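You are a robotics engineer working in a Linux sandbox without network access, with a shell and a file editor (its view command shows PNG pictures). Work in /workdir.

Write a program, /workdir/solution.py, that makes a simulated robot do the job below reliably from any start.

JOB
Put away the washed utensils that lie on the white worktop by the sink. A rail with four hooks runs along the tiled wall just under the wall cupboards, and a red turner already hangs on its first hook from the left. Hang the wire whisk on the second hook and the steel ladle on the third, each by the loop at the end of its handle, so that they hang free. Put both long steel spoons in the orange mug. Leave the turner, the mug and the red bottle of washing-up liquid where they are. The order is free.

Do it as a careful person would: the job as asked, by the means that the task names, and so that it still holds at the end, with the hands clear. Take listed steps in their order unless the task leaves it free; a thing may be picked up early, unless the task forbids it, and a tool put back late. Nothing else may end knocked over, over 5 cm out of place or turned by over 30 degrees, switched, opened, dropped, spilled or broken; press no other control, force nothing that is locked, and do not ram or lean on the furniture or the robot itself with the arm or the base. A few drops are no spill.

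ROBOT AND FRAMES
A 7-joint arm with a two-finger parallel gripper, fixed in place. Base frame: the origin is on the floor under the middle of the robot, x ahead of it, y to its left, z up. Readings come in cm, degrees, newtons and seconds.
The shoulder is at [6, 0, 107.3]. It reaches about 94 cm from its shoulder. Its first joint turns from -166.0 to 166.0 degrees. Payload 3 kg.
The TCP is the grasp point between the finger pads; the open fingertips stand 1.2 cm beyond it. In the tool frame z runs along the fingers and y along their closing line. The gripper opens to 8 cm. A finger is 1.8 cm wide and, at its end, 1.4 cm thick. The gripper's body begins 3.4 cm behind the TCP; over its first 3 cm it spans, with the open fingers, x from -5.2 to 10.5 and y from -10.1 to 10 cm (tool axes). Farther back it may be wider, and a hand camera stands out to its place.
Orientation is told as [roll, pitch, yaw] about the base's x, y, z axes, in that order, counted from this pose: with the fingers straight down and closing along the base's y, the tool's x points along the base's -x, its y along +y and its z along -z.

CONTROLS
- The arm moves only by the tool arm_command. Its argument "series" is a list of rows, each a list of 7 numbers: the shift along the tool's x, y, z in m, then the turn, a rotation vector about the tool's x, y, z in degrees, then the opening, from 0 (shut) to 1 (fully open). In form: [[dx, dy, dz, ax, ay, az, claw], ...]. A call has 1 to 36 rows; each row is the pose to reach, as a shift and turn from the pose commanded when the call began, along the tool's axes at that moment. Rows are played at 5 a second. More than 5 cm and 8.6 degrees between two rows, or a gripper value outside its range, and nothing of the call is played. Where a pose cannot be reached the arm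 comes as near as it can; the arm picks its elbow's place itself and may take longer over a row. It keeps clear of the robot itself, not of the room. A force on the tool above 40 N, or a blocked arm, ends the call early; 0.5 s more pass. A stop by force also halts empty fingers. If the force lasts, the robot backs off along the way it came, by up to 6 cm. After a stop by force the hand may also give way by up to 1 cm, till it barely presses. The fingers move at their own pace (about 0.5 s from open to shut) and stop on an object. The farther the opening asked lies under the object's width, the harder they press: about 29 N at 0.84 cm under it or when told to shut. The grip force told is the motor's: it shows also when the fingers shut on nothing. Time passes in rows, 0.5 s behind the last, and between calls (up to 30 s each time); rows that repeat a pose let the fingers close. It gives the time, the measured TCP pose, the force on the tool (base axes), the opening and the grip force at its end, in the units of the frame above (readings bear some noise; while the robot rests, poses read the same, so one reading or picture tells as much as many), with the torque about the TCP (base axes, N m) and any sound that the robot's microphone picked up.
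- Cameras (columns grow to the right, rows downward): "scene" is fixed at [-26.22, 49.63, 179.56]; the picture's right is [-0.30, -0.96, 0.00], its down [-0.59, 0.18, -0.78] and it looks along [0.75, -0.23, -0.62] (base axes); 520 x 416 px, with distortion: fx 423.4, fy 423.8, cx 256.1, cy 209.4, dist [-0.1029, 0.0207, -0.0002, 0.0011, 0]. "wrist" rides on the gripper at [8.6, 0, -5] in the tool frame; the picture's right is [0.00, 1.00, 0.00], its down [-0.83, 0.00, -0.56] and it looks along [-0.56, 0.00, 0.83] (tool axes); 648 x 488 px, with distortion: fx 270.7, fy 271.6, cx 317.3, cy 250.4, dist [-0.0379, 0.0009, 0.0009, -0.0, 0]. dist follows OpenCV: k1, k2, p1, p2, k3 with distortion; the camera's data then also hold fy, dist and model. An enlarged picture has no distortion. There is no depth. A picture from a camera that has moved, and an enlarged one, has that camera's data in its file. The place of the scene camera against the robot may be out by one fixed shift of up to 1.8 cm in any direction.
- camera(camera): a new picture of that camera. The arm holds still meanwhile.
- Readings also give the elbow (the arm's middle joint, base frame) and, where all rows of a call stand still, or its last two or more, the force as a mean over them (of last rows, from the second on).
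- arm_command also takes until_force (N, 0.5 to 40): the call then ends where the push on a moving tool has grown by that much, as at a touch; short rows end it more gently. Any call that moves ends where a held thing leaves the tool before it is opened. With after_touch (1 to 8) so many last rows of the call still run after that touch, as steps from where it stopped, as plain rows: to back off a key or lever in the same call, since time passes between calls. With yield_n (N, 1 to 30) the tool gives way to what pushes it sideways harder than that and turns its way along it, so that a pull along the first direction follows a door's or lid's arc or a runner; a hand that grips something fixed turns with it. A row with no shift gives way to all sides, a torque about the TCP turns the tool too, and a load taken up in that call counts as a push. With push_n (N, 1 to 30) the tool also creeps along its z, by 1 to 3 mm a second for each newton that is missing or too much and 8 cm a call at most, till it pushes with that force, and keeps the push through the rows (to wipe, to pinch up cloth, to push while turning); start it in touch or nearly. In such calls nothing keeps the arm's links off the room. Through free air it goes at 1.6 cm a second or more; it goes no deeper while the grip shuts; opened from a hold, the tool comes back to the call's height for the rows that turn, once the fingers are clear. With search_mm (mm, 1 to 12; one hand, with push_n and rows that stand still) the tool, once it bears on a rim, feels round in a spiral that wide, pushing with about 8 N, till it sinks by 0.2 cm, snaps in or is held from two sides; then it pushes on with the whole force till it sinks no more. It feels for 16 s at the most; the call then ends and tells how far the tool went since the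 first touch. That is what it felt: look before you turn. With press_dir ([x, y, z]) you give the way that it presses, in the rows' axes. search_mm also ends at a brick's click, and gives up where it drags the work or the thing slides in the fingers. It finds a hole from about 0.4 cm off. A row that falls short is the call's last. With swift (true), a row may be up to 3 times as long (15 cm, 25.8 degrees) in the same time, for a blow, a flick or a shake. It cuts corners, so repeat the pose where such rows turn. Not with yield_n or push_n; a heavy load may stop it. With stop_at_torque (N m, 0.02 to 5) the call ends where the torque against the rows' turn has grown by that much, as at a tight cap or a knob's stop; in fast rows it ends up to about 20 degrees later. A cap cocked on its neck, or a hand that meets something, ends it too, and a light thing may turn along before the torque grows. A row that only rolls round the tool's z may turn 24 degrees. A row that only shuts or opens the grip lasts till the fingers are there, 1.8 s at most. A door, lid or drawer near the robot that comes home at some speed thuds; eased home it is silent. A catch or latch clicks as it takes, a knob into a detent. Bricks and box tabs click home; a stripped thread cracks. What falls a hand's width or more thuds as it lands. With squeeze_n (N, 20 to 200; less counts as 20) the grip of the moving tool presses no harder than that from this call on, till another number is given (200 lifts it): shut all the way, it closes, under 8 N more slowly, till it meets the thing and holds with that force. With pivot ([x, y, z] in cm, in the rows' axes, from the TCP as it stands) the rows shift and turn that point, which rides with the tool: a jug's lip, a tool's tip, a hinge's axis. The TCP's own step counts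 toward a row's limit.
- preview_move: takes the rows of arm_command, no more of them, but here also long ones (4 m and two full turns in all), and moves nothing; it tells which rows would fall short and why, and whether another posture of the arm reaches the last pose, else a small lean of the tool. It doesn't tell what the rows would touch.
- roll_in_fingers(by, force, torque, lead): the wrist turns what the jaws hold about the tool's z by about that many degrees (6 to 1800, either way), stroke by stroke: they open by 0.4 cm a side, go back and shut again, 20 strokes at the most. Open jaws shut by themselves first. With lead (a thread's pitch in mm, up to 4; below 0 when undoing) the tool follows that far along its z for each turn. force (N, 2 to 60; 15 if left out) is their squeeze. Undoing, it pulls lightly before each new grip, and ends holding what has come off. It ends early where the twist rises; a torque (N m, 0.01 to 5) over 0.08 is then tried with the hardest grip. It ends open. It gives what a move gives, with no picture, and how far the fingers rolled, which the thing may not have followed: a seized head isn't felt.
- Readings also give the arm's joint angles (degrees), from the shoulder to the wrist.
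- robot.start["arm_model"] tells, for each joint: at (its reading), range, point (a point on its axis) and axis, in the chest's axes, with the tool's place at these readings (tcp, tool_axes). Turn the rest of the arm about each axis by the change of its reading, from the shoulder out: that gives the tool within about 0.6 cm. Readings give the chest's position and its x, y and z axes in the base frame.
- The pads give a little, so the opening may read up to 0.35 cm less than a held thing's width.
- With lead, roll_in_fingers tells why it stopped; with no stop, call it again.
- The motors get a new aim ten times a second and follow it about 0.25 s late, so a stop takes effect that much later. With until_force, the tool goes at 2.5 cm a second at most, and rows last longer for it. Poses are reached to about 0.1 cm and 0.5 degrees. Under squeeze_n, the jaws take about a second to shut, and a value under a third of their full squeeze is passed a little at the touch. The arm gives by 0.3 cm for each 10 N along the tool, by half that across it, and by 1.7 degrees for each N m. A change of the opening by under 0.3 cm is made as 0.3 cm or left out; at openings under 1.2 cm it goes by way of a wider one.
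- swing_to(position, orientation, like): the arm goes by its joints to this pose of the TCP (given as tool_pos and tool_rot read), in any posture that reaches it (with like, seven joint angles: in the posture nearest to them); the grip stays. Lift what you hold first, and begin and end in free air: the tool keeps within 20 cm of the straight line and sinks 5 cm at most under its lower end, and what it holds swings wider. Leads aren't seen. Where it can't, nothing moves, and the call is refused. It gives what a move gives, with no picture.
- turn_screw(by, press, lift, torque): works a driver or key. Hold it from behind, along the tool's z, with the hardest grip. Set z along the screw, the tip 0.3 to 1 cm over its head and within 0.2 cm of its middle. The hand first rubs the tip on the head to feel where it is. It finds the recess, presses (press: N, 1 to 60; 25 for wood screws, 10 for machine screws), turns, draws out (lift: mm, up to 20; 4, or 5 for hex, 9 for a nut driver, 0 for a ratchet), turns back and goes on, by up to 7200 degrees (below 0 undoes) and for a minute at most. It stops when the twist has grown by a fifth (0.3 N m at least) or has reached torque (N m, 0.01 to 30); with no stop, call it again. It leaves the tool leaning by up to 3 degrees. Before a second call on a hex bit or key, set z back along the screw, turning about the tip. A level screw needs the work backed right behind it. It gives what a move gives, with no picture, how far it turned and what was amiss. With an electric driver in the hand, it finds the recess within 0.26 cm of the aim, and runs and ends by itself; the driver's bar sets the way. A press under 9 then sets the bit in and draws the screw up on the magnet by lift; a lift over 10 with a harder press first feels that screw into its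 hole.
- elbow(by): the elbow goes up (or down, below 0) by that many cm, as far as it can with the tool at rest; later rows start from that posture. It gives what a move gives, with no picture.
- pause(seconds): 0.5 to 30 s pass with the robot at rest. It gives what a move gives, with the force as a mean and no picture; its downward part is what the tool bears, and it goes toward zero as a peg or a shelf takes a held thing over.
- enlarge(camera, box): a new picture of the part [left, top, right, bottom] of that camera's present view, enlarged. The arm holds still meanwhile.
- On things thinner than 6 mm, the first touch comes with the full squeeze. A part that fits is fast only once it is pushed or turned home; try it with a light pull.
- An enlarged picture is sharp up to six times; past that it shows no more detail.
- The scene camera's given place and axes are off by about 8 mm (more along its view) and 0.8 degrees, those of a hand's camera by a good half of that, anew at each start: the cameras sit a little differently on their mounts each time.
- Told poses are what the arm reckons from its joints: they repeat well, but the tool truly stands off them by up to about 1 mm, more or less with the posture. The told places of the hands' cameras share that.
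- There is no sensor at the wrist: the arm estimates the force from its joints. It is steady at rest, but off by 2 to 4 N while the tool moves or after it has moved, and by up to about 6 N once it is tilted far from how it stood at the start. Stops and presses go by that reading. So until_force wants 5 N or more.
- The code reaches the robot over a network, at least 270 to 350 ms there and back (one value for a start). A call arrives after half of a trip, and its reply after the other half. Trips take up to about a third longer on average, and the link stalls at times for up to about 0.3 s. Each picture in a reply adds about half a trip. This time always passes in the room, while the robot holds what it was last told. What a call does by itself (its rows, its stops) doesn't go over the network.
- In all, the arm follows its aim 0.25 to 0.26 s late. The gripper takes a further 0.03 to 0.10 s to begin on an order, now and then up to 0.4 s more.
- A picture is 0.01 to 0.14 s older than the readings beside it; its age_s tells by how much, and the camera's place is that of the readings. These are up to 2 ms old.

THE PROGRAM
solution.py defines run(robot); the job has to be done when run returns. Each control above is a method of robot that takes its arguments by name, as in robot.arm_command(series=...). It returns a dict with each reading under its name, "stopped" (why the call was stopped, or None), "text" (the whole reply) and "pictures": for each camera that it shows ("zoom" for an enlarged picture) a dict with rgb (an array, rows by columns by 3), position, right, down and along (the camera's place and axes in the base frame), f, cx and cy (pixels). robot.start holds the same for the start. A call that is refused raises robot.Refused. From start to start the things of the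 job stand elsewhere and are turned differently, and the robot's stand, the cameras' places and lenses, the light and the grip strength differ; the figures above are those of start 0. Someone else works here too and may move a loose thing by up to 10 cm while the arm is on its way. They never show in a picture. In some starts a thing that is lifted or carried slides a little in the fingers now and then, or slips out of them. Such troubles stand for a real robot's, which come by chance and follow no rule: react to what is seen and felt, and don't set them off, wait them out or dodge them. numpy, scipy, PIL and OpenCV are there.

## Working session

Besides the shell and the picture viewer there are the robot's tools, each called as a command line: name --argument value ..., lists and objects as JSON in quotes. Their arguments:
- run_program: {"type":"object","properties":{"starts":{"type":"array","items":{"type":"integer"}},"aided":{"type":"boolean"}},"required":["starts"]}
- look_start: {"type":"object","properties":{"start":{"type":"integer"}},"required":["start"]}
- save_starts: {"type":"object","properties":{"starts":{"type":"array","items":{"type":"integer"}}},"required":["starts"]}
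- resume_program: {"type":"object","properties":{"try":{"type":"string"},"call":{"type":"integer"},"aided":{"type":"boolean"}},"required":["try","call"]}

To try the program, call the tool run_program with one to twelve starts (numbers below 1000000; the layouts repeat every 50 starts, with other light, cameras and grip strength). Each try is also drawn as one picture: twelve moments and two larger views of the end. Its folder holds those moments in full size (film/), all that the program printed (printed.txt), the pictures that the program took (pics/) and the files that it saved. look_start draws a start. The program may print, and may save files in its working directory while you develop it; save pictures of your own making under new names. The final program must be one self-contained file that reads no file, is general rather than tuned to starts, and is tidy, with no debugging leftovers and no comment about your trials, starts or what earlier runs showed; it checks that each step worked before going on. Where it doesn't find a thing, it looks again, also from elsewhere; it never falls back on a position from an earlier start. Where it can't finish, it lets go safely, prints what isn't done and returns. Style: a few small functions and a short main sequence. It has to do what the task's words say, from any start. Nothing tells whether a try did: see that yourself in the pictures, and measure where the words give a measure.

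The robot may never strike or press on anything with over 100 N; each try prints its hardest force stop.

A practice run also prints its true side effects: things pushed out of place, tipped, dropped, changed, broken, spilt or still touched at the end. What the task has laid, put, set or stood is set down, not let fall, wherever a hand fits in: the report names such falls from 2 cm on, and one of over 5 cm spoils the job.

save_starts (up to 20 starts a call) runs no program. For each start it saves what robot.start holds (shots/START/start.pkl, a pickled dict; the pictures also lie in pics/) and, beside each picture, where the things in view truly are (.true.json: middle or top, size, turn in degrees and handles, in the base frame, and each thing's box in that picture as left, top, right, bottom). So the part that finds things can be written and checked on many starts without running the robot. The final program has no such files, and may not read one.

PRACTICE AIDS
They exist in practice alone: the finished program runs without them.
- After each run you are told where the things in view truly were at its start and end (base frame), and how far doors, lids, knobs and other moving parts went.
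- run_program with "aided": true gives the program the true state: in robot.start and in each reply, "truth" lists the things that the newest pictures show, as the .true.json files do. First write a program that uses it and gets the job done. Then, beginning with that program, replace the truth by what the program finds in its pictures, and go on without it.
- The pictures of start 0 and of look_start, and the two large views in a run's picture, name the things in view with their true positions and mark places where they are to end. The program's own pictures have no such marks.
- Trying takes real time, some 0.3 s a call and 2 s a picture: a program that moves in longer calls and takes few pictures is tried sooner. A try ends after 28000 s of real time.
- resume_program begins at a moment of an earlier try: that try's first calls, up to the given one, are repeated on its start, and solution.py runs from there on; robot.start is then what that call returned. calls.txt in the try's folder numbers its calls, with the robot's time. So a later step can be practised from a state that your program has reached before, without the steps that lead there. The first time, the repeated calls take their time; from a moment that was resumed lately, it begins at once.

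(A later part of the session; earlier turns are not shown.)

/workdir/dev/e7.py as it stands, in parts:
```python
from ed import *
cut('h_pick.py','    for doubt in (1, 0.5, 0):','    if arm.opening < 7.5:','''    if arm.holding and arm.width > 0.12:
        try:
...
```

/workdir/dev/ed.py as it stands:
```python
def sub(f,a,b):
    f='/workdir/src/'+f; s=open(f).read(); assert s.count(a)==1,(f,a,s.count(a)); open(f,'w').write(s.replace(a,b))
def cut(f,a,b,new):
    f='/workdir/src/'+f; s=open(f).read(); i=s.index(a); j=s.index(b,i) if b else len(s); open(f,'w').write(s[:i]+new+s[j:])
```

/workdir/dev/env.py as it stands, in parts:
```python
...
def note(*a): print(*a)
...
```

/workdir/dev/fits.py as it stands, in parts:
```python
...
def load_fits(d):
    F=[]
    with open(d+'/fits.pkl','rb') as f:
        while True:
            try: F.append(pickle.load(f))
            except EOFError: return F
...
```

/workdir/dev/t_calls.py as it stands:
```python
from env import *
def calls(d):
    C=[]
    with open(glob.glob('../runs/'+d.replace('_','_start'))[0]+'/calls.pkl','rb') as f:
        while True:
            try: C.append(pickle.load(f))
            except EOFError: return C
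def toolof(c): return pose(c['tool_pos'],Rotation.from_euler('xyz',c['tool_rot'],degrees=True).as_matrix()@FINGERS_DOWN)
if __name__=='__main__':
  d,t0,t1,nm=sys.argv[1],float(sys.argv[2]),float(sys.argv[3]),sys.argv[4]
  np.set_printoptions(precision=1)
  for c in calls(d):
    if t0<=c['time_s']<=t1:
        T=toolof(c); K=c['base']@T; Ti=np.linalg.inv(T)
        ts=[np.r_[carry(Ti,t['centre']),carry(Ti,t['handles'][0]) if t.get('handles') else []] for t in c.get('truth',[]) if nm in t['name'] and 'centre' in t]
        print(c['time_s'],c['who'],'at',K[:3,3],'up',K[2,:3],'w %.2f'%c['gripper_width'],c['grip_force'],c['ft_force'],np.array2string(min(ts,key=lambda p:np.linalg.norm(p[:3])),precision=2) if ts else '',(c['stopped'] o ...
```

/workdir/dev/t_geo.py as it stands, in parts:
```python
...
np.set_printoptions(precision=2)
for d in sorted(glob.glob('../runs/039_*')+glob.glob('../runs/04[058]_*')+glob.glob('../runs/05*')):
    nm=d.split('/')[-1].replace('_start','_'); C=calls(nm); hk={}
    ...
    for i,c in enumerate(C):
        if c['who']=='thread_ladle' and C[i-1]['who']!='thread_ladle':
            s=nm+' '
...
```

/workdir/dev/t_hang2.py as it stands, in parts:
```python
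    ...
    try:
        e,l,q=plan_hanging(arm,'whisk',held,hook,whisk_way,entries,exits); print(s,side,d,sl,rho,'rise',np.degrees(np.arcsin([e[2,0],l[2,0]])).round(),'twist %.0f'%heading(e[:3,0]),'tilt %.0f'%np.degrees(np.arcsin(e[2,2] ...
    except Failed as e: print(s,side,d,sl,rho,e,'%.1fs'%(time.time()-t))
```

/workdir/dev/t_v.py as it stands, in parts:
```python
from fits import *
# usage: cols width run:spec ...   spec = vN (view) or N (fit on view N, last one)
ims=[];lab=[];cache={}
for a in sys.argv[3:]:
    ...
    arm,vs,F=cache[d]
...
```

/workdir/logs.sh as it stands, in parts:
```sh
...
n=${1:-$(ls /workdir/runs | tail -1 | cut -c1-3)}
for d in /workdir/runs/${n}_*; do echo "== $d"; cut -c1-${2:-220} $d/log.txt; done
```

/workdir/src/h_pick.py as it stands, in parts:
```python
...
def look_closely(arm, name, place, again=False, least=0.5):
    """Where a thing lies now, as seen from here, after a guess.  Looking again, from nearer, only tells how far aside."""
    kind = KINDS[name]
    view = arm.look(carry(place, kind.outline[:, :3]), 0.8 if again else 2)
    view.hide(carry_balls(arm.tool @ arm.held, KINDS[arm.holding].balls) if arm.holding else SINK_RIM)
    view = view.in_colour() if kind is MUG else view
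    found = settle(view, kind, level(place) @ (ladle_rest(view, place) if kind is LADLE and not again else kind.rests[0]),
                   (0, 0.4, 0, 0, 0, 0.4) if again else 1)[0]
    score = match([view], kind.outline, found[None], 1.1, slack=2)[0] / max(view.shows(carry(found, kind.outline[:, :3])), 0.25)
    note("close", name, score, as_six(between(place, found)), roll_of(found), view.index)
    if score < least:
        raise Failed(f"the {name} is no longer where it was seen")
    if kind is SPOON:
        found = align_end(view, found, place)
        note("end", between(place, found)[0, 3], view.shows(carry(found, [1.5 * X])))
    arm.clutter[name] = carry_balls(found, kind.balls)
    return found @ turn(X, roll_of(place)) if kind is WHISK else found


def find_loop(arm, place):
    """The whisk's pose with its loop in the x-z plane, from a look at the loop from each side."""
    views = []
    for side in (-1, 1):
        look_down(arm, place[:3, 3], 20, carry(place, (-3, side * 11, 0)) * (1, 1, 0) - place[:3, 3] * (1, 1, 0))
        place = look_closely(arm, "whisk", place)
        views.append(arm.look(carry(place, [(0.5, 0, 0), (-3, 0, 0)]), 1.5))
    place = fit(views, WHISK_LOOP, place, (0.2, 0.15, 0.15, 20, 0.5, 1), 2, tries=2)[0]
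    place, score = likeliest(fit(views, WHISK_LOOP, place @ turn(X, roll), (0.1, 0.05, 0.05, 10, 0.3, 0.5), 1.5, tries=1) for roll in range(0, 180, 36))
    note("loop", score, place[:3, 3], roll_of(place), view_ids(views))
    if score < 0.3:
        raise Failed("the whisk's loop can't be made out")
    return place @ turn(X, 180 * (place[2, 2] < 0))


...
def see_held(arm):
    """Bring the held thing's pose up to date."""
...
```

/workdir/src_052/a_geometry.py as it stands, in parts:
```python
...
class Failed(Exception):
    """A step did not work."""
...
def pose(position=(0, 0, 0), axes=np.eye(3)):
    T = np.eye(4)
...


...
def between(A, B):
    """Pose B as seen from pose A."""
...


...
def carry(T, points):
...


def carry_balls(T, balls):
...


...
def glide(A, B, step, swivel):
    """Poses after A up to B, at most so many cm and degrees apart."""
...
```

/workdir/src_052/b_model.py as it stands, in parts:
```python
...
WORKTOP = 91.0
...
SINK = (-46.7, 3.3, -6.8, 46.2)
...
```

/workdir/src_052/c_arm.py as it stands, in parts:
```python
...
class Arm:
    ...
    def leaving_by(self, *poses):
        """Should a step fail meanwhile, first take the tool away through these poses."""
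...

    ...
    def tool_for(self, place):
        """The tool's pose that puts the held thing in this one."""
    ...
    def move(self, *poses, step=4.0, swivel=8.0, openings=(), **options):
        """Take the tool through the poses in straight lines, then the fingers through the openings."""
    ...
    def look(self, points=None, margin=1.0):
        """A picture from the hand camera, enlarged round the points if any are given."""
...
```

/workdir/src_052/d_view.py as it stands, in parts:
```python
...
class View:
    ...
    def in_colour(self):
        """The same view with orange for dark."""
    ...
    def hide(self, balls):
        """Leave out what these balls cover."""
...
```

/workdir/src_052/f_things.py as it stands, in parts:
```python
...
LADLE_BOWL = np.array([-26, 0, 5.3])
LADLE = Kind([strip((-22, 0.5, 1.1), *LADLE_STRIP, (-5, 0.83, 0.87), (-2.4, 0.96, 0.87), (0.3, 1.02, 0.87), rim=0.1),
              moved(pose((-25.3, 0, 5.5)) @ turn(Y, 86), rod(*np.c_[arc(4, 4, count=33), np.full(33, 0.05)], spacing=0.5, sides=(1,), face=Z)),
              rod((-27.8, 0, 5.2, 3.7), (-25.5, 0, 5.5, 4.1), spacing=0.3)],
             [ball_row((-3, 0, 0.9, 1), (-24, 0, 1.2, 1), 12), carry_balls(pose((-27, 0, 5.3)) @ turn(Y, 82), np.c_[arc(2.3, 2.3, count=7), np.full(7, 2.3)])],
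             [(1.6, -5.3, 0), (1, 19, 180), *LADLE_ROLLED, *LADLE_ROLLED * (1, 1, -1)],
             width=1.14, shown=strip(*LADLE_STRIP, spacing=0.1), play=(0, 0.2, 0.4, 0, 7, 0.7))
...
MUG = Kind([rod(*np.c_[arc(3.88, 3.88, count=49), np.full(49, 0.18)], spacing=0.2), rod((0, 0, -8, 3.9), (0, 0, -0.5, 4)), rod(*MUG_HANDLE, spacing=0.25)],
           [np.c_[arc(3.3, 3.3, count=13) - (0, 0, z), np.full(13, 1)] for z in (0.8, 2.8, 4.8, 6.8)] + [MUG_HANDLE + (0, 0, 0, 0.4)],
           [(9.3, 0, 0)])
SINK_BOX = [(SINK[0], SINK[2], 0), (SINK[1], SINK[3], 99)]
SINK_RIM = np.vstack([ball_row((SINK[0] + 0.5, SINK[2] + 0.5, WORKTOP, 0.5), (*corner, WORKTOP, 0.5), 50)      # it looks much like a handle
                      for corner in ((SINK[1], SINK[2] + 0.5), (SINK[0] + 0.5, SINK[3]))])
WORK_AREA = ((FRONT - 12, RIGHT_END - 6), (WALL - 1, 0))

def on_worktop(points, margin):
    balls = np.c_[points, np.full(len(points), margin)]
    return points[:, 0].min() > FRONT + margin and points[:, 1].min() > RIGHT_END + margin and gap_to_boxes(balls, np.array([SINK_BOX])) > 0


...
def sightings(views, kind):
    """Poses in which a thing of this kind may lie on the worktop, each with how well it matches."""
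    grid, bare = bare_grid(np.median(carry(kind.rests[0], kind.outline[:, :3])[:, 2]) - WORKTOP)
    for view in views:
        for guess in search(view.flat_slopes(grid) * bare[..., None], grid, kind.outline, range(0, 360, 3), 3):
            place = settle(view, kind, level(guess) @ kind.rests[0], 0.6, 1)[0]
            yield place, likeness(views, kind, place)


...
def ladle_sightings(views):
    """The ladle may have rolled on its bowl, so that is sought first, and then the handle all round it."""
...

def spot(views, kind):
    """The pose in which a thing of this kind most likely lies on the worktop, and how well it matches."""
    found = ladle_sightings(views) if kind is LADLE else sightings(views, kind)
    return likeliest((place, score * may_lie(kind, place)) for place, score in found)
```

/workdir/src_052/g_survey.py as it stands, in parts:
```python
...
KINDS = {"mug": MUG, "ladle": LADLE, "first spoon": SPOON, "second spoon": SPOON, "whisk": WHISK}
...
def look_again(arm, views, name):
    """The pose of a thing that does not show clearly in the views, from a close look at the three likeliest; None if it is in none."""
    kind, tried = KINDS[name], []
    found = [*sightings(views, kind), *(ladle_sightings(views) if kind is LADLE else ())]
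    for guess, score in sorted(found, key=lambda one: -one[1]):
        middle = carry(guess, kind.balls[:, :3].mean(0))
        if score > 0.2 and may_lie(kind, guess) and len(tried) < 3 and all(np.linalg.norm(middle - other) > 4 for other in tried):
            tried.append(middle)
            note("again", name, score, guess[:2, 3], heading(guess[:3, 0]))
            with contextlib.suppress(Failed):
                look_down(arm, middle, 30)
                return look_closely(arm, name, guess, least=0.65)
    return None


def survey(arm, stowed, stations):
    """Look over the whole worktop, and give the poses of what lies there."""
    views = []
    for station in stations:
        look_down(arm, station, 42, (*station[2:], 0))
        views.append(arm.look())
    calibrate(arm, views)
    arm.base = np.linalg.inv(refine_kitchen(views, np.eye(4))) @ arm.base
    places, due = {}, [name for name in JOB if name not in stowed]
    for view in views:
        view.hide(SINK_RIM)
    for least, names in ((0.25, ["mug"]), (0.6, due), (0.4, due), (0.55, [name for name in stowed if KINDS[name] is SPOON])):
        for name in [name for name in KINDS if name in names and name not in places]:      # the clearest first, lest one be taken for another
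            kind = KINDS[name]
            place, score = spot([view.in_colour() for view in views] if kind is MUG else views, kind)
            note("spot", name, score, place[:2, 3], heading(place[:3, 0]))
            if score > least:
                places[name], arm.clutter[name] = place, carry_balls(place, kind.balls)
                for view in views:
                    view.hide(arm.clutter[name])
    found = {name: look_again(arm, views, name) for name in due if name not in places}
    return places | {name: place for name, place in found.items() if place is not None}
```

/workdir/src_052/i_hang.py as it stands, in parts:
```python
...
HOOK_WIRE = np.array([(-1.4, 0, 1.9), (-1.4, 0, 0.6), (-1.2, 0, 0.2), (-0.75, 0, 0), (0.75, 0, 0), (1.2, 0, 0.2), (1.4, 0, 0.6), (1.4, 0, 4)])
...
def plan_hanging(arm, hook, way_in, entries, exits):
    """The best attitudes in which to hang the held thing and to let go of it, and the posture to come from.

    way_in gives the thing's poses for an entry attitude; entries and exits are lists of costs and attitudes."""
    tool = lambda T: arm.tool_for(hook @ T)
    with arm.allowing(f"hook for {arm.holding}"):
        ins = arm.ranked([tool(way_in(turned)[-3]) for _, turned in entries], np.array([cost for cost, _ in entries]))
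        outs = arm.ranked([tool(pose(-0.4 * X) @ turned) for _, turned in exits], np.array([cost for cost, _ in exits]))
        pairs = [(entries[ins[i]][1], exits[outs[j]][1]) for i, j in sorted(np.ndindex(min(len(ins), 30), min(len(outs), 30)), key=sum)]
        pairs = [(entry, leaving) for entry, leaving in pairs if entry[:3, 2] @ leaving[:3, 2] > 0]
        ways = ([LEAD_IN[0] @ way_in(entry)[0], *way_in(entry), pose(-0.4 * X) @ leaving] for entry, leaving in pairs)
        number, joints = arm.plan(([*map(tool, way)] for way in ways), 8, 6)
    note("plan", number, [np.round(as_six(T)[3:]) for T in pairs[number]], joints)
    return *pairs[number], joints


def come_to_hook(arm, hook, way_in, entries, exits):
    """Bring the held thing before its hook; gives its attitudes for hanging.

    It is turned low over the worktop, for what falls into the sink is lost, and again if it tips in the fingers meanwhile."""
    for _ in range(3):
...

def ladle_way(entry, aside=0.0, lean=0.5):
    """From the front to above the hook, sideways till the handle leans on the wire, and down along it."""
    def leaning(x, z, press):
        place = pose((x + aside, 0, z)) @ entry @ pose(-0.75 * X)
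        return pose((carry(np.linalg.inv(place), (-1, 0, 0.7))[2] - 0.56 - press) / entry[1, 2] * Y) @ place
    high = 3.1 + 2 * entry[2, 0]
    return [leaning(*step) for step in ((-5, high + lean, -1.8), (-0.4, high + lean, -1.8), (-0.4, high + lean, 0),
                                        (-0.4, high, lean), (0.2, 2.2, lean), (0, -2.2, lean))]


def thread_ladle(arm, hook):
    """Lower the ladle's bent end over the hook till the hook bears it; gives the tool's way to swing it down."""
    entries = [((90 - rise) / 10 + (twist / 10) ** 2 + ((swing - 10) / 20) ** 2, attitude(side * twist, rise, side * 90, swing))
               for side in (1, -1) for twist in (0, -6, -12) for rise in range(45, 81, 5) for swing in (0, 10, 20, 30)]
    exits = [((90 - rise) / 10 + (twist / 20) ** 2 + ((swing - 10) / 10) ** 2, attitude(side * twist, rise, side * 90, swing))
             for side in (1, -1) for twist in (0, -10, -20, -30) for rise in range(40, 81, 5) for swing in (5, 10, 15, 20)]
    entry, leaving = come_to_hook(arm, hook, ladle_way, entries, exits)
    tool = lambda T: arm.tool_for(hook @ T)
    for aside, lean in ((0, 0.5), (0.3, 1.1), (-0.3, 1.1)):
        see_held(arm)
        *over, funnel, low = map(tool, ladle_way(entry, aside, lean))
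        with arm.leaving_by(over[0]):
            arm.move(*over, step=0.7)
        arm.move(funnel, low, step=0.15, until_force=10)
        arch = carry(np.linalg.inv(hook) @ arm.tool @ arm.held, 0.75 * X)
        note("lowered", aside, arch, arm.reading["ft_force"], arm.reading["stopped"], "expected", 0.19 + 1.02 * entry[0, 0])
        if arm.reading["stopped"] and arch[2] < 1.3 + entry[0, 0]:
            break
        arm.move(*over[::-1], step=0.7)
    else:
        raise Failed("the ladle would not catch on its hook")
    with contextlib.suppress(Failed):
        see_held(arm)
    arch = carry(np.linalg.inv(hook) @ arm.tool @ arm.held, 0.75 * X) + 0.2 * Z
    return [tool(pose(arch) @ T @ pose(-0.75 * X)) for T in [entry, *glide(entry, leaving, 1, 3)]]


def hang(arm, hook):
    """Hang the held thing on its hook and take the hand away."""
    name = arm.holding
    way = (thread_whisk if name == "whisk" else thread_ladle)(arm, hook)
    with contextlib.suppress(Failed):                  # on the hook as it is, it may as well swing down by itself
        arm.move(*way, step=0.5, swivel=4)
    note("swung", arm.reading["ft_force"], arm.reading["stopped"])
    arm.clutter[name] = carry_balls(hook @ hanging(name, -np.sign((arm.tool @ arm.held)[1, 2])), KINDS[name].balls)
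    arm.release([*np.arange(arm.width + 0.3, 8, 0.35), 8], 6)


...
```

```bash
cd /workdir/dev; cat > t_tip.py <<'E'
from t_calls import *
from fits import *
np.set_printoptions(precision=2)
for d in sorted(glob.glob('../runs/039_*')+glob.glob('../runs/04[058]_*')+glob.glob('../runs/05*')):
    nm=d.split('/')[-1].replace('_start','_'); C=calls(nm)
    hooks=[(float(l[1:].split('/')[0]),np.array(l.split('[')[2].split(']')[0].split(),float)) for l in open(d+'/log.txt') if 'hook ladle' in l]
    for i,c in enumerate(C):
        if c['who']=='hang' and C[i-1]['who']=='thread_ladle':
            H=[h for t,h in hooks if t<c['time_s']][-1]; p=C[i-1]
            s=nm
            for held in (p['held'],c['held']):
                P=p['base']@toolof(p)@held
                s+=' | tip%s arch%s'%(carry(np.linalg.inv(P),H+(-1.4,0,1.9)),carry(P,.75*X)-H)
            print(s,'exp %.2f'%(0.19+1.02*P[0,0]),'tilt %.0f'%np.degrees(np.arcsin(held[2,0])))
E
./py t_tip.py | cut -c1-200
cat > t_hg2.py <<'E'
from fits import *
for d in sorted(glob.glob('../runs/04[58]_*')+glob.glob('../runs/052*')):
    F=load_fits(d); out=[]
    for f in F:
        if f['by']=='<genexpr>' and abs(f['start'][1,3]+10)<2 and f['start'][2,3]>135 and f['score']>.42 and len(f['outline'])==len(LADLE.outline):
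            out.append('v%d %.2f %s'%(f['ids'][0],f['score'],np.round(carry(f['T'],LADLE_BOWL)-carry(f['start'],LADLE_BOWL),1)))
    print(d[8:],' '.join(out[:4]))
E
./py t_hg2.py
```

```text
039_112 | tip[1.37 1.68 0.7 ] arch[-0.03  0.72  0.77] | tip[1.37 1.71 0.58] arch[-0.03  0.61  0.72] exp 0.62 tilt -5
039_127 | tip[1.21 1.58 0.74] arch[-0.04  0.85  1.08] | tip[ 1.12  1.39 -0.56] arch[-0.36 -0.37  0.82] exp 0.57 tilt -6
039_129 | tip[1.26 1.69 0.84] arch[0.16 0.75 0.99] | tip[1.23 1.62 0.1 ] arch[-0.01  0.05  0.93] exp 0.50 tilt -7
039_131 | tip[1.34 1.67 0.8 ] arch[0.03 0.88 0.93] | tip[ 1.25  1.4  -0.69] arch[-0.29 -0.54  0.82] exp 0.51 tilt -12
039_133 | tip[1.32 1.68 0.86] arch[0.13 0.79 0.94] | tip[ 1.27  1.61 -0.12] arch[-0.07 -0.14  0.86] exp 0.50 tilt -10
039_135 | tip[1.33 1.77 0.82] arch[0.11 0.91 0.89] | tip[ 1.16  1.7  -0.99] arch[-0.03 -0.84  0.69] exp 0.52 tilt -17
039_137 | tip[1.31 1.65 0.73] arch[0.06 0.88 1.08] | tip[ 1.2   1.51 -0.65] arch[-0.2  -0.4   0.76] exp 0.50 tilt -11
039_139 | tip[1.82 1.7  0.71] arch[-0.1   0.88  0.46] | tip[ 1.75  1.69 -0.3 ] arch[-0.15 -0.07  0.36] exp 0.52 tilt -8
040_63 | tip[1.45 1.56 0.88] arch[-0.01  0.85  0.87] | tip[ 1.34  1.68 -0.56] arch[-0.11 -0.53  0.65] exp 0.50 tilt -10
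040_71 | tip[1.04 1.62 0.69] arch[0.06 0.75 1.19] | tip[ 0.89  1.5  -0.96] arch[-0.27 -0.81  0.79] exp 0.57 tilt -22
040_74 | tip[ 0.82 -1.59  0.66] arch[-0.01 -0.5   1.  ] | tip[ 0.78 -1.5  -0.24] arch[-0.35  0.33  0.86] exp 0.73 tilt -7
040_75 | tip[0.87 1.55 0.82] arch[0.14 0.68 1.39] | tip[ 0.73  1.66 -0.77] arch[ 0.   -0.89  1.15] exp 0.50 tilt -21
040_78 | tip[ 0.95 -1.77  0.8 ] arch[ 0.18 -0.66  0.96] | tip[ 0.93 -1.75  0.37] arch[ 0.05 -0.27  0.87] exp 0.69 tilt -5
040_80 | tip[1.55 1.65 0.87] arch[-0.06  0.99  0.75] | tip[1.51 1.69 0.31] arch[-0.04  0.47  0.69] exp 0.52 tilt -5
040_82 | tip[0.92 1.46 0.82] arch[0.04 0.68 1.39] | tip[ 0.75  1.56 -0.97] arch[-0.13 -1.07  1.11] exp 0.50 tilt -11
040_86 | tip[1.36 1.64 0.84] arch[-0.01  0.94  0.93] | tip[ 1.27  1.33 -0.82] arch[-0.37 -0.65  0.79] exp 0.50 tilt -8
040_88 | tip[1.52 1.58 0.88] arch[-0.1   0.99  0.8 ] | tip[ 1.38  1.41 -0.83] arch[-0.33 -0.65  0.67] exp 0.51 tilt -16
045_124 | tip[ 0.22 -1.3   0.89] arch[ 0.15 -0.49  1.56] | tip[ 0.16 -1.11  0.  ] arch[-0.25  0.36  1.52] exp 0.80 tilt -13
045_75 | tip[1.3  1.69 0.79] arch[0.13 0.72 0.94] | tip[ 1.25  1.71 -0.39] arch[-0.02 -0.41  0.78] exp 0.50 tilt -6
045_77 | tip[1.16 1.58 0.68] arch[0.05 0.63 1.11] | tip[1.11 1.44 0.09] arch[-0.2   0.1   1.03] exp 0.54 tilt -3
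045_79 | tip[1.65 1.78 0.81] arch[0.11 0.8  0.59] | tip[1.58 1.87 0.02] arch[0.1  0.05 0.5 ] exp 0.50 tilt -12
045_81 | tip[1.03 1.63 0.8 ] arch[0.08 0.84 1.22] | tip[ 0.95  1.54 -0.32] arch[-0.04 -0.27  1.13] exp 0.52 tilt -16
045_83 | tip[1.33 1.7  0.69] arch[0.03 0.84 0.91] | tip[ 1.25  1.53 -0.29] arch[-0.25 -0.07  0.74] exp 0.58 tilt -6
045_84 | tip[1.35 1.7  0.76] arch[0.02 0.91 0.91] | tip[1.35 1.43 0.24] arch[-0.28  0.43  0.88] exp 0.58 tilt -5
045_85 | tip[1.28 1.66 0.78] arch[0.03 0.86 0.98] | tip[ 1.17  1.68 -0.6 ] arch[-0.   -0.48  0.81] exp 0.52 tilt -14
045_87 | tip[0.84 1.51 0.78] arch[0.11 0.64 1.42] | tip[ 0.74  1.5  -0.51] arch[-0.09 -0.64  1.28] exp 0.50 tilt -14
045_89 | tip[1.29 1.65 0.82] arch[0.11 0.75 0.97] | tip[1.28 1.41 0.48] arch[-0.15  0.45  1.03] exp 0.50 tilt -4
048_101 | tip[1.55 1.84 0.64] arch[0.06 0.87 0.65] | tip[1.54 1.64 0.18] arch[-0.18  0.44  0.62] exp 0.58 tilt -4
048_102 | tip[1.67 1.68 0.7 ] arch[-0.02  0.96  0.75] | tip[ 1.54  1.49 -1.23] arch[-0.41 -0.78  0.24] exp 0.49 tilt -6
048_104 | tip[0.81 1.46 0.61] arch[0.05 0.44 1.43] | tip[ 0.71  1.5  -0.38] arch[-0.13 -0.5   1.17] exp 0.54 tilt -15
048_105 | tip[0.9  1.58 0.87] arch[0.09 0.88 1.37] | tip[ 0.85  1.47 -0.17] arch[-0.06 -0.15  1.29] exp 0.52 tilt -12
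048_107 | tip[1.36 1.66 0.66] arch[0.05 0.68 0.9 ] | tip[ 1.32  1.5  -0.04] arch[-0.24  0.06  0.78] exp 0.54 tilt -9
048_111 | tip[1.22 1.6  0.61] arch[0.03 0.59 1.02] | tip[ 1.15  1.51 -0.64] arch[-0.34 -0.54  0.7 ] exp 0.53 tilt -7
048_113 | tip[1.28 1.64 0.72] arch[-0.01  0.86  0.98] | tip[ 1.2   1.68 -0.49] arch[-0.13 -0.27  0.65] exp 0.58 tilt -2
048_114 | tip[1.68 1.69 1.05] arch[-0.02  0.92  0.46] | tip[1.67 1.55 0.56] arch[-0.18  0.46  0.53] exp 0.52 tilt -6
050_108 | tip[1.19 1.59 0.83] arch[0.08 0.74 1.09] | tip[ 1.12  1.64 -0.17] arch[-0.02 -0.23  0.97] exp 0.51 tilt -7
052_117 | tip[1.25 1.47 0.66] arch[-0.02  0.64  1.18] | tip[ 1.04  1.54 -1.17] arch[-0.31 -1.05  0.66] exp 0.45 tilt -13
052_118 | tip[ 0.97 -1.71  0.82] arch[ 0.05 -0.69  0.87] | tip[ 0.87 -1.37 -0.46] arch[-0.56  0.48  0.82] exp 0.72 tilt -8
052_119 | tip[1.51 1.71 0.72] arch[0.   0.84 0.74] | tip[1.52 1.51 0.39] arch[-0.18  0.53  0.77] exp 0.51 tilt -9
052_120 | tip[0.65 1.56 0.11] arch[ 0.07 -0.1   1.37] | tip[ 0.67  0.82 -0.07] arch[-0.65 -0.19  1.62] exp 0.51 tilt -35
052_121 | tip[1.07 1.56 0.66] arch[-0.01  0.72  1.19] | tip[ 0.88  1.48 -1.11] arch[-0.31 -0.95  0.75] exp 0.57 tilt -9
052_122 | tip[1.43 1.82 0.69] arch[0.13 0.8  0.76] | tip[ 1.33  1.51 -0.7 ] arch[-0.22 -0.53  0.7 ] exp 0.51 tilt -15
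052_123 | tip[2.29 1.79 1.08] arch[ 0.04  0.94 -0.05] | tip[2.32 1.6  1.15] arch[-0.12  1.   -0.02] exp 0.44 tilt -1
052_125 | tip[1.25 1.69 0.93] arch[0.17 0.84 1.01] | tip[ 1.15  1.83 -0.06] arch[ 0.17 -0.13  0.88] exp 0.51 tilt -8
052_128 | tip[ 0.81 -1.47  0.61] arch[-0.04 -0.45  1.2 ] | tip[ 0.79 -1.35  0.19] arch[-0.25 -0.07  1.16] exp 0.68 tilt -10
052_130 | tip[1.65 1.74 0.89] arch[-0.01  1.03  0.63] | tip[1.61 1.53 0.13] arch[-0.22  0.31  0.63] exp 0.51 tilt -11
052_132 | tip[1.33 1.6  0.88] arch[-0.03  0.96  0.97] | tip[ 1.3   1.35 -0.09] arch[-0.31  0.02  0.94] exp 0.51 tilt -10
052_159 | tip[1.52 1.8  0.84] arch[0.18 0.8  0.71] | tip[1.5  1.86 0.53] arch[0.19 0.49 0.65] exp 0.52 tilt -5
045_start124 v28 0.68 [-0.2 -0.4  1.1] v43 0.75 [-0.3 -0.3  0.4]
045_start75 v38 0.51 [ 1.2 -0.3  0.2] v52 0.70 [1.4 0.1 0.2]
045_start77 v29 0.61 [ 1.7 -0.3  0.3] v45 0.62 [ 1.7 -0.3  0.3]
045_start79 v28 0.74 [0.3 0.4 0.7] v42 0.58 [0.8 0.2 0.4]
045_start81 v57 0.61 [ 0.3 -0.1  0.4] v71 0.64 [ 0.6 -0.1  0.2]
045_start83 v28 0.77 [0.2 0.7 0.9] v42 0.75 [0.3 0.7 0.8]
045_start84 v30 0.58 [ 0.9 -0.8  0.5] v40 0.71 [-0.4 -0.5  0.8] v54 0.72 [-0.  -0.2  0.7]
045_start85 v41 0.59 [ 1.  -0.4  0.4] v50 0.66 [ 1.3 -0.4  0.3] v63 0.72 [0.1 0.3 0.8]
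045_start87 v29 0.55 [1.2 0.2 0. ] v43 0.74 [1.  0.4 0.3]
045_start89 v54 0.77 [0.3 0.3 0.9] v58 0.72 [0.7 0.3 0.8] v67 0.75 [0.2 1.  1. ] v85 0.69 [-0.3  0.8  1.1]
048_start101 v28 0.65 [1.4 0.1 0.4] v42 0.81 [0.3 0.5 0.9]
048_start102 v37 0.50 [ 1.1 -0.6  0.7] v52 0.61 [ 1.2 -0.5  0.7]
048_start104 v42 0.76 [-0.1  0.4  1.2] v53 0.77 [-0.6  0.4  1.1] v67 0.76 [-0.  -0.3  1. ]
048_start105 v45 0.50 [ 0.9 -0.8 -0.1] v60 0.70 [-0.   0.   0.5]
048_start107 v38 0.71 [1.  0.8 0.6] v52 0.74 [0.9 0.2 0.4]
048_start108 
048_start110 
048_start111 v48 0.54 [ 1.2 -0.   0.2] v63 0.67 [ 2.1 -0.2  0.2]
048_start113 v28 0.57 [ 1.1 -0.4  0.3] v44 0.71 [0.3 0.2 0.7]
048_start114 v29 0.51 [ 0.7 -0.2  0.6] v44 0.73 [1.3 0.1 0.1]
048_start116 
048_start126 
052_start117 v55 0.65 [ 0.6 -0.4  0.6] v83 0.77 [0.9 0.3 0.5]
052_start118 v100 0.74 [-0.2 -0.1  0.7] v106 0.69 [-0.1 -0.1  0.7] v119 0.73 [ 1.1 -0.1  0.1] v130 0.75 [-0.5  0.1  0.9]
052_start119 v29 0.57 [ 1.1 -0.1  0.5] v33 0.70 [1.5 0.1 0.4] v42 0.69 [1.5 0.6 0.8] v51 0.71 [0.1 1.2 1.3]
052_start120 v59 0.57 [ 2.9 -1.3  0.6] v63 0.56 [ 3.7 -1.4  0.3] v83 0.56 [ 2.7 -1.2  0.8]
052_start121 v48 0.76 [ 1.7 -0.3  0.1] v63 0.63 [ 0.4 -0.2  0.4]
052_start122 v42 0.56 [ 1.  -0.2  0.1] v57 0.73 [-0.3  0.4  1.1]
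052_start123 v120 0.58 [0.7 0.2 0.5] v122 0.58 [1.2 0.2 0.4]
052_start125 v41 0.60 [0.7 0.1 0.2] v55 0.61 [0.8 0.1 0.1]
052_start128 v36 0.67 [-0.6 -0.   0.8] v50 0.65 [ 0.1 -0.5  0.8]
052_start130 v41 0.78 [0.8 0.7 1. ] v56 0.76 [1.1 0.1 0.5]
052_start132 v28 0.54 [ 1.2 -0.6  0.4] v42 0.74 [1.4 0.1 0.3]
052_start159 v72 0.59 [0.5 0.3 0.5] v84 0.68 [1.  0.6 0.3] v98 0.73 [-0.5  0.6  1.1]
```

```bash
cd /workdir/dev; ./py t_v.py 4 480 052_118:v45,v46,v47,v48,v70,v71,v72,v73,9,19,28,105; cat svset.py t_f3.py | head -70
```

```text
from fits import *
def surveys(run):
    d=glob.glob('../runs/'+run.replace('_','_start'))[0]; fs=sorted(glob.glob(d+'/view*.pkl')); R=[L(f) for f in fs]; out=[]; cur=[]
    for i,r in enumerate(R+[dict(tag='')]):
        if r['tag']=='survey': cur.append(r)
        if cur and (r['tag']!='survey'): out.append((cur,R[min(i,len(R)-1)])); cur=[]
    return d,out
def make(d,rs,nxt):
    arm=fake_arm(L(d+'/start.pkl')); vs=[]; tr=None
    for r in rs:
        p=dict(r['pic']); p['rgb']=cv2.imdecode(p['rgb'],1); arm.reading=r['reading']; arm.base=r['base']; arm.mount=r['mount']; vs.append(View(arm,p))
        for t in r['reading'].get('truth',[]):
            if t['name']=='ladle': tr=t
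    arm.base,arm.mount=nxt['base'],nxt['mount']
    return arm,vs,tr
def truth_pose(arm,t):
    c,h=carry(arm.base,t['centre']),carry(arm.base,t['handles'][0]); return c,h
def err(arm,t,place):
    c,h=truth_pose(arm,t); return np.linalg.norm(carry(place,(-9,0,1.3))-h)+np.linalg.norm(carry(place,(-14.45,0,4.3))-c)
if __name__=='__main__':
  for run in sys.argv[1:]:
    d,S=surveys(run)
    for k,(rs,nxt) in enumerate(S):
        ts=[t for r in rs for t in r['reading'].get('truth',[]) if t['name']=='ladle']
        print(run,k,len(rs),rs[0]['reading']['time_s'],ts and (carry(nxt['base'],ts[-1]['centre']).round(1),carry(nxt['base'],ts[-1]['handles'][0]).round(1),ts[-1]['tilt']))
from svset import *
SET=[('048_108',(2,3,6,7)),('048_126',(1,2,3)),('045_89',(1,2)),('048_110',(3,4)),('032_54',(1,2,7)),('040_84',(2,3)),('048_116',(2,3))]
def prep(run,k):
    d,S=surveys(run); arm,vs,t=make(d,*S[k])
    # hide mug and spoons as the survey does, from the truth
    for r in S[k][0]:
        for u in r['reading'].get('truth',[]):
            if 'mug' in u['name']:
                c=carry(arm.base,u['centre'])
                for v in vs: v.hide(np.array([[*c,6]]))
    for v in vs: v.hide(SINK_RIM)
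    return arm,vs,t
if __name__=='__main__':
  for run,ks in SET[int(sys.argv[1])::2]:
    for k in ks:
        arm,vs,t=prep(run,k); print('==',run,k)
        for nm,f in (('bowl',ladle_sightings(vs)),('strip',sightings(vs,LADLE))):
            F=sorted([(s*may_lie(LADLE,p),err(arm,t,p),p) for p,s in f],key=lambda x:-x[0])
            good=[x for x in F if x[1]<4][:1]; bad=[x for x in F if x[1]>=4][:1]
            print('  ',nm,'good',[('%.2f e%.1f r%.0f'%(s,e,roll_of(p))) for s,e,p in good],'bad',[('%.2f e%.1f r%.0f'%(s,e,roll_of(p)),p[:2,3].round(),round(heading(p[:3,0]))) for s,e,p in bad])
```

View /workdir/v/a.png

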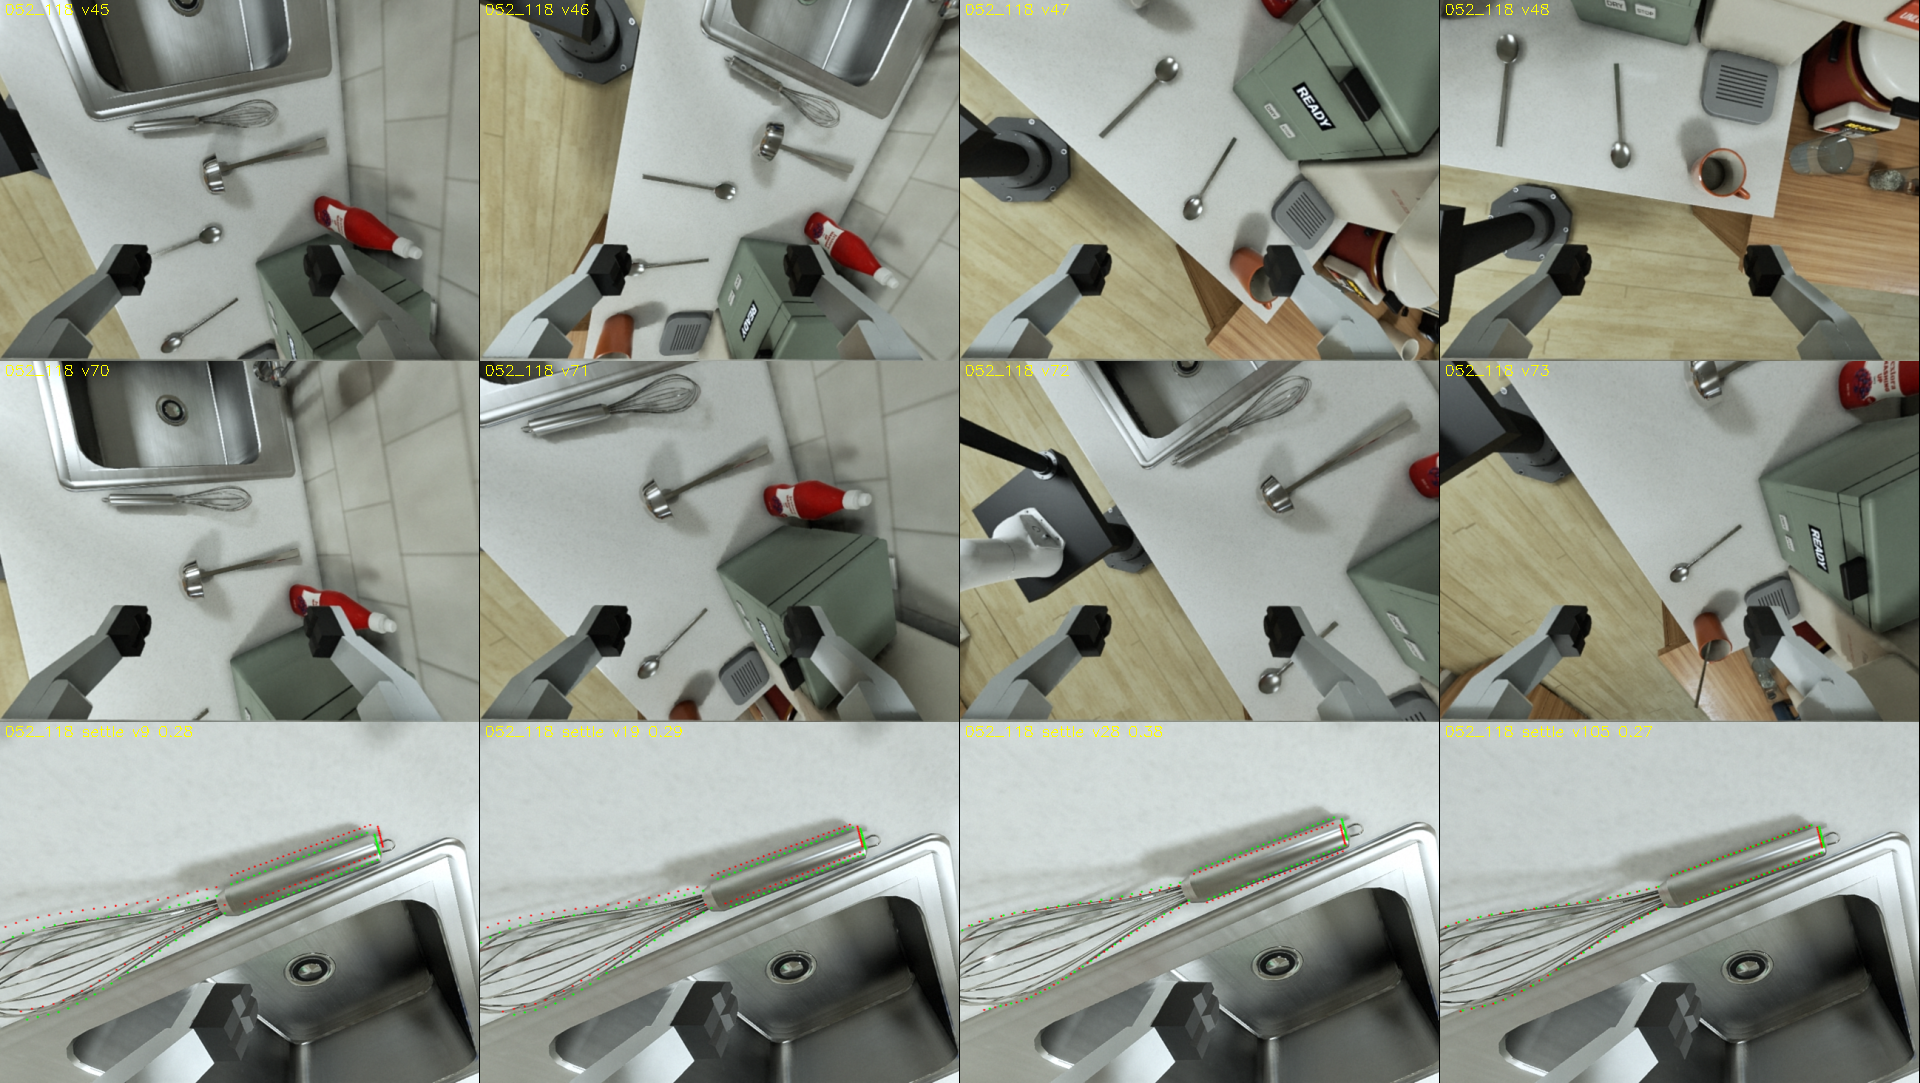

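```bash
cd /workdir/dev; cat > e1.py <<'E'
from ed import *
sub('f_things.py','''                      for corner in ((SINK[1], SINK[2] + 0.5), (SINK[0] + 0.5, SINK[3]))])''','''                      for corner in ((SINK[1], SINK[2] + 0.5), (SINK[0] + 0.5, SINK[3]))])''')
sub('f_things.py','''(*corner, WORKTOP, 0.5), 50)      # it looks much like a handle''','''(*corner, WORKTOP, 0.5), 50)''')
sub('f_things.py','''def on_worktop(points, margin):''','''def suited(view, kind):
    """The view that best shows a thing: the mug by its colour, the ladle without the sink's rim, which is much like its handle."""
    if kind is LADLE:
        view = copy.copy(view)
        view.hide(SINK_RIM)
    return view.in_colour() if kind is MUG else view


def on_worktop(points, margin):''')
sub('f_things.py','''    found = ladle_sightings(views) if kind is LADLE else sightings(views, kind)
''','''    views = [suited(view, kind) for view in views]
    found = ladle_sightings(views) if kind is LADLE else sightings(views, kind)
''')
sub('g_survey.py','''    kind, tried = KINDS[name], []
    found =''','''    kind, tried = KINDS[name], []
    views = [suited(view, kind) for view in views]
    found =''')
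sub('g_survey.py','''    for view in views:
        view.hide(SINK_RIM)
''','')
sub('g_survey.py','''spot([view.in_colour() for view in views] if kind is MUG else views, kind)''','''spot(views, kind)''')
sub('h_pick.py','''    view = arm.look(carry(place, kind.outline[:, :3]), 0.8 if again else 2)
    view.hide(carry_balls(arm.tool @ arm.held, KINDS[arm.holding].balls) if arm.holding else SINK_RIM)
    view = view.in_colour() if kind is MUG else view
''','''    view = suited(arm.look(carry(place, kind.outline[:, :3]), 0.8 if again else 2), kind)
    if arm.holding:
        view.hide(carry_balls(arm.tool @ arm.held, KINDS[arm.holding].balls))
''')
sub('h_pick.py','''        place = look_closely(arm, "whisk", place)
        views''','''        with contextlib.suppress(Failed):              # if the whisk is gone, no loop will be found
            place = look_closely(arm, "whisk", place)
        views''')
sub('i_hang.py','''def ladle_way(entry, aside=0.0, lean=0.5):''','''def ladle_way(entry, aside=0.0, lean=0.35):''')
sub('i_hang.py','''    high = 3.1 + 2 * entry[2, 0]
    return [leaning(*step) for step in ((-5, high + lean, -1.8), (-0.4, high + lean, -1.8), (-0.4, high + lean, 0),
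                                        (-0.4, high, lean), (0.2, 2.2, lean), (0, -2.2, lean))]''','''    ahead, high = 1.35 * entry[0, 0] - 0.9, 3.7 * entry[2, 0] + 1.65 + lean     # here the bent end clears the hook's tip and the handle does not
    return [leaning(*step) for step in ((-5, high, -1.8), (ahead, high, -1.8), (ahead, high, lean - 0.5),
                                        (ahead, high - 0.5, lean), (0.2, 2.2, lean), (0, -2.2, lean))]''')
cut('i_hang.py','''    tool = lambda T: arm.tool_for(hook @ T)
    for aside, lean in ((0, 0.5)''','''def hang(arm, hook):''','''    tool = lambda T: arm.tool_for(hook @ T)
    for aside, lean in ((0, 0.35), (0.3, 1.1), (0, -0.2), (-0.4, 0.7)):
        see_held(arm)
        *over, funnel, low = map(tool, ladle_way(entry, aside, lean))
        with arm.leaving_by(over[0]):
            arm.move(*over, step=0.7)
        arm.move(funnel, low, step=0.15, until_force=10)
        note("lowered", aside, carry(between(hook, arm.tool @ arm.held), 0.75 * X), arm.reading["ft_force"], bool(arm.reading["stopped"]), "expected", 0.19 + 1.02 * entry[0, 0])
        if arm.reading["stopped"] and ladle_is_seated(arm, hook):
            arch = carry(between(hook, arm.tool @ arm.held), 0.75 * X) + 0.2 * Z
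            return [tool(pose(arch) @ T @ pose(-0.75 * X)) for T in [entry, *glide(entry, leaving, 1, 3)]]
        arm.move(*over[::-1], step=0.7)
    raise Failed("the ladle would not catch on its hook")


''')
sub('i_hang.py','''def thread_ladle(arm, hook):''','''def ladle_is_seated(arm, hook):
    """Whether the ladle's bent end is down in the hook, and not on its tip."""
    with contextlib.suppress(Failed):
        see_held(arm)
    place = between(hook, arm.tool @ arm.held)
    note("seated", carry(place, 0.75 * X), carry(np.linalg.inv(place), HOOK_WIRE[0]))
    return carry(place, 0.75 * X)[2] < 1.2 + place[0, 0] and abs(carry(np.linalg.inv(place), HOOK_WIRE[0])[1]) > 1.05


def thread_ladle(arm, hook):''')
E
./py e1.py; cat ed.py; sed -n '/^def ladle_way/,/^def hang/p' ../src/i_hang.py
```

```text
def sub(f,a,b):
    f='/workdir/src/'+f; s=open(f).read(); assert s.count(a)==1,(f,a,s.count(a)); open(f,'w').write(s.replace(a,b))
def cut(f,a,b,new):
    f='/workdir/src/'+f; s=open(f).read(); i=s.index(a); j=s.index(b,i) if b else len(s); open(f,'w').write(s[:i]+new+s[j:])
def ladle_way(entry, aside=0.0, lean=0.35):
    """From the front to above the hook, sideways till the handle leans on the wire, and down along it."""
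    def leaning(x, z, press):
        place = pose((x + aside, 0, z)) @ entry @ pose(-0.75 * X)
        return pose((carry(np.linalg.inv(place), (-1, 0, 0.7))[2] - 0.56 - press) / entry[1, 2] * Y) @ place
    ahead, high = 1.35 * entry[0, 0] - 0.9, 3.7 * entry[2, 0] + 1.65 + lean     # here the bent end clears the hook's tip and the handle does not
    return [leaning(*step) for step in ((-5, high, -1.8), (ahead, high, -1.8), (ahead, high, lean - 0.5),
                                        (ahead, high - 0.5, lean), (0.2, 2.2, lean), (0, -2.2, lean))]


def ladle_is_seated(arm, hook):
    """Whether the ladle's bent end is down in the hook, and not on its tip."""
    with contextlib.suppress(Failed):
        see_held(arm)
    place = between(hook, arm.tool @ arm.held)
    note("seated", carry(place, 0.75 * X), carry(np.linalg.inv(place), HOOK_WIRE[0]))
    return carry(place, 0.75 * X)[2] < 1.2 + place[0, 0] and abs(carry(np.linalg.inv(place), HOOK_WIRE[0])[1]) > 1.05


def thread_ladle(arm, hook):
    """Lower the ladle's bent end over the hook till the hook bears it; gives the tool's way to swing it down."""
    entries = [((90 - rise) / 10 + (twist / 10) ** 2 + ((swing - 10) / 20) ** 2, attitude(side * twist, rise, side * 90, swing))
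               for side in (1, -1) for twist in (0, -6, -12) for rise in range(45, 81, 5) for swing in (0, 10, 20, 30)]
    exits = [((90 - rise) / 10 + (twist / 20) ** 2 + ((swing - 10) / 10) ** 2, attitude(side * twist, rise, side * 90, swing))
             for side in (1, -1) for twist in (0, -10, -20, -30) for rise in range(40, 81, 5) for swing in (5, 10, 15, 20)]
    entry, leaving = come_to_hook(arm, hook, ladle_way, entries, exits)
    tool = lambda T: arm.tool_for(hook @ T)
    for aside, lean in ((0, 0.35), (0.3, 1.1), (0, -0.2), (-0.4, 0.7)):
        see_held(arm)
        *over, funnel, low = map(tool, ladle_way(entry, aside, lean))
        with arm.leaving_by(over[0]):
            arm.move(*over, step=0.7)
        arm.move(funnel, low, step=0.15, until_force=10)
        note("lowered", aside, carry(between(hook, arm.tool @ arm.held), 0.75 * X), arm.reading["ft_force"], bool(arm.reading["stopped"]), "expected", 0.19 + 1.02 * entry[0, 0])
        if arm.reading["stopped"] and ladle_is_seated(arm, hook):
            arch = carry(between(hook, arm.tool @ arm.held), 0.75 * X) + 0.2 * Z
            return [tool(pose(arch) @ T @ pose(-0.75 * X)) for T in [entry, *glide(entry, leaving, 1, 3)]]
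        arm.move(*over[::-1], step=0.7)
    raise Failed("the ladle would not catch on its hook")


def hang(arm, hook):
```

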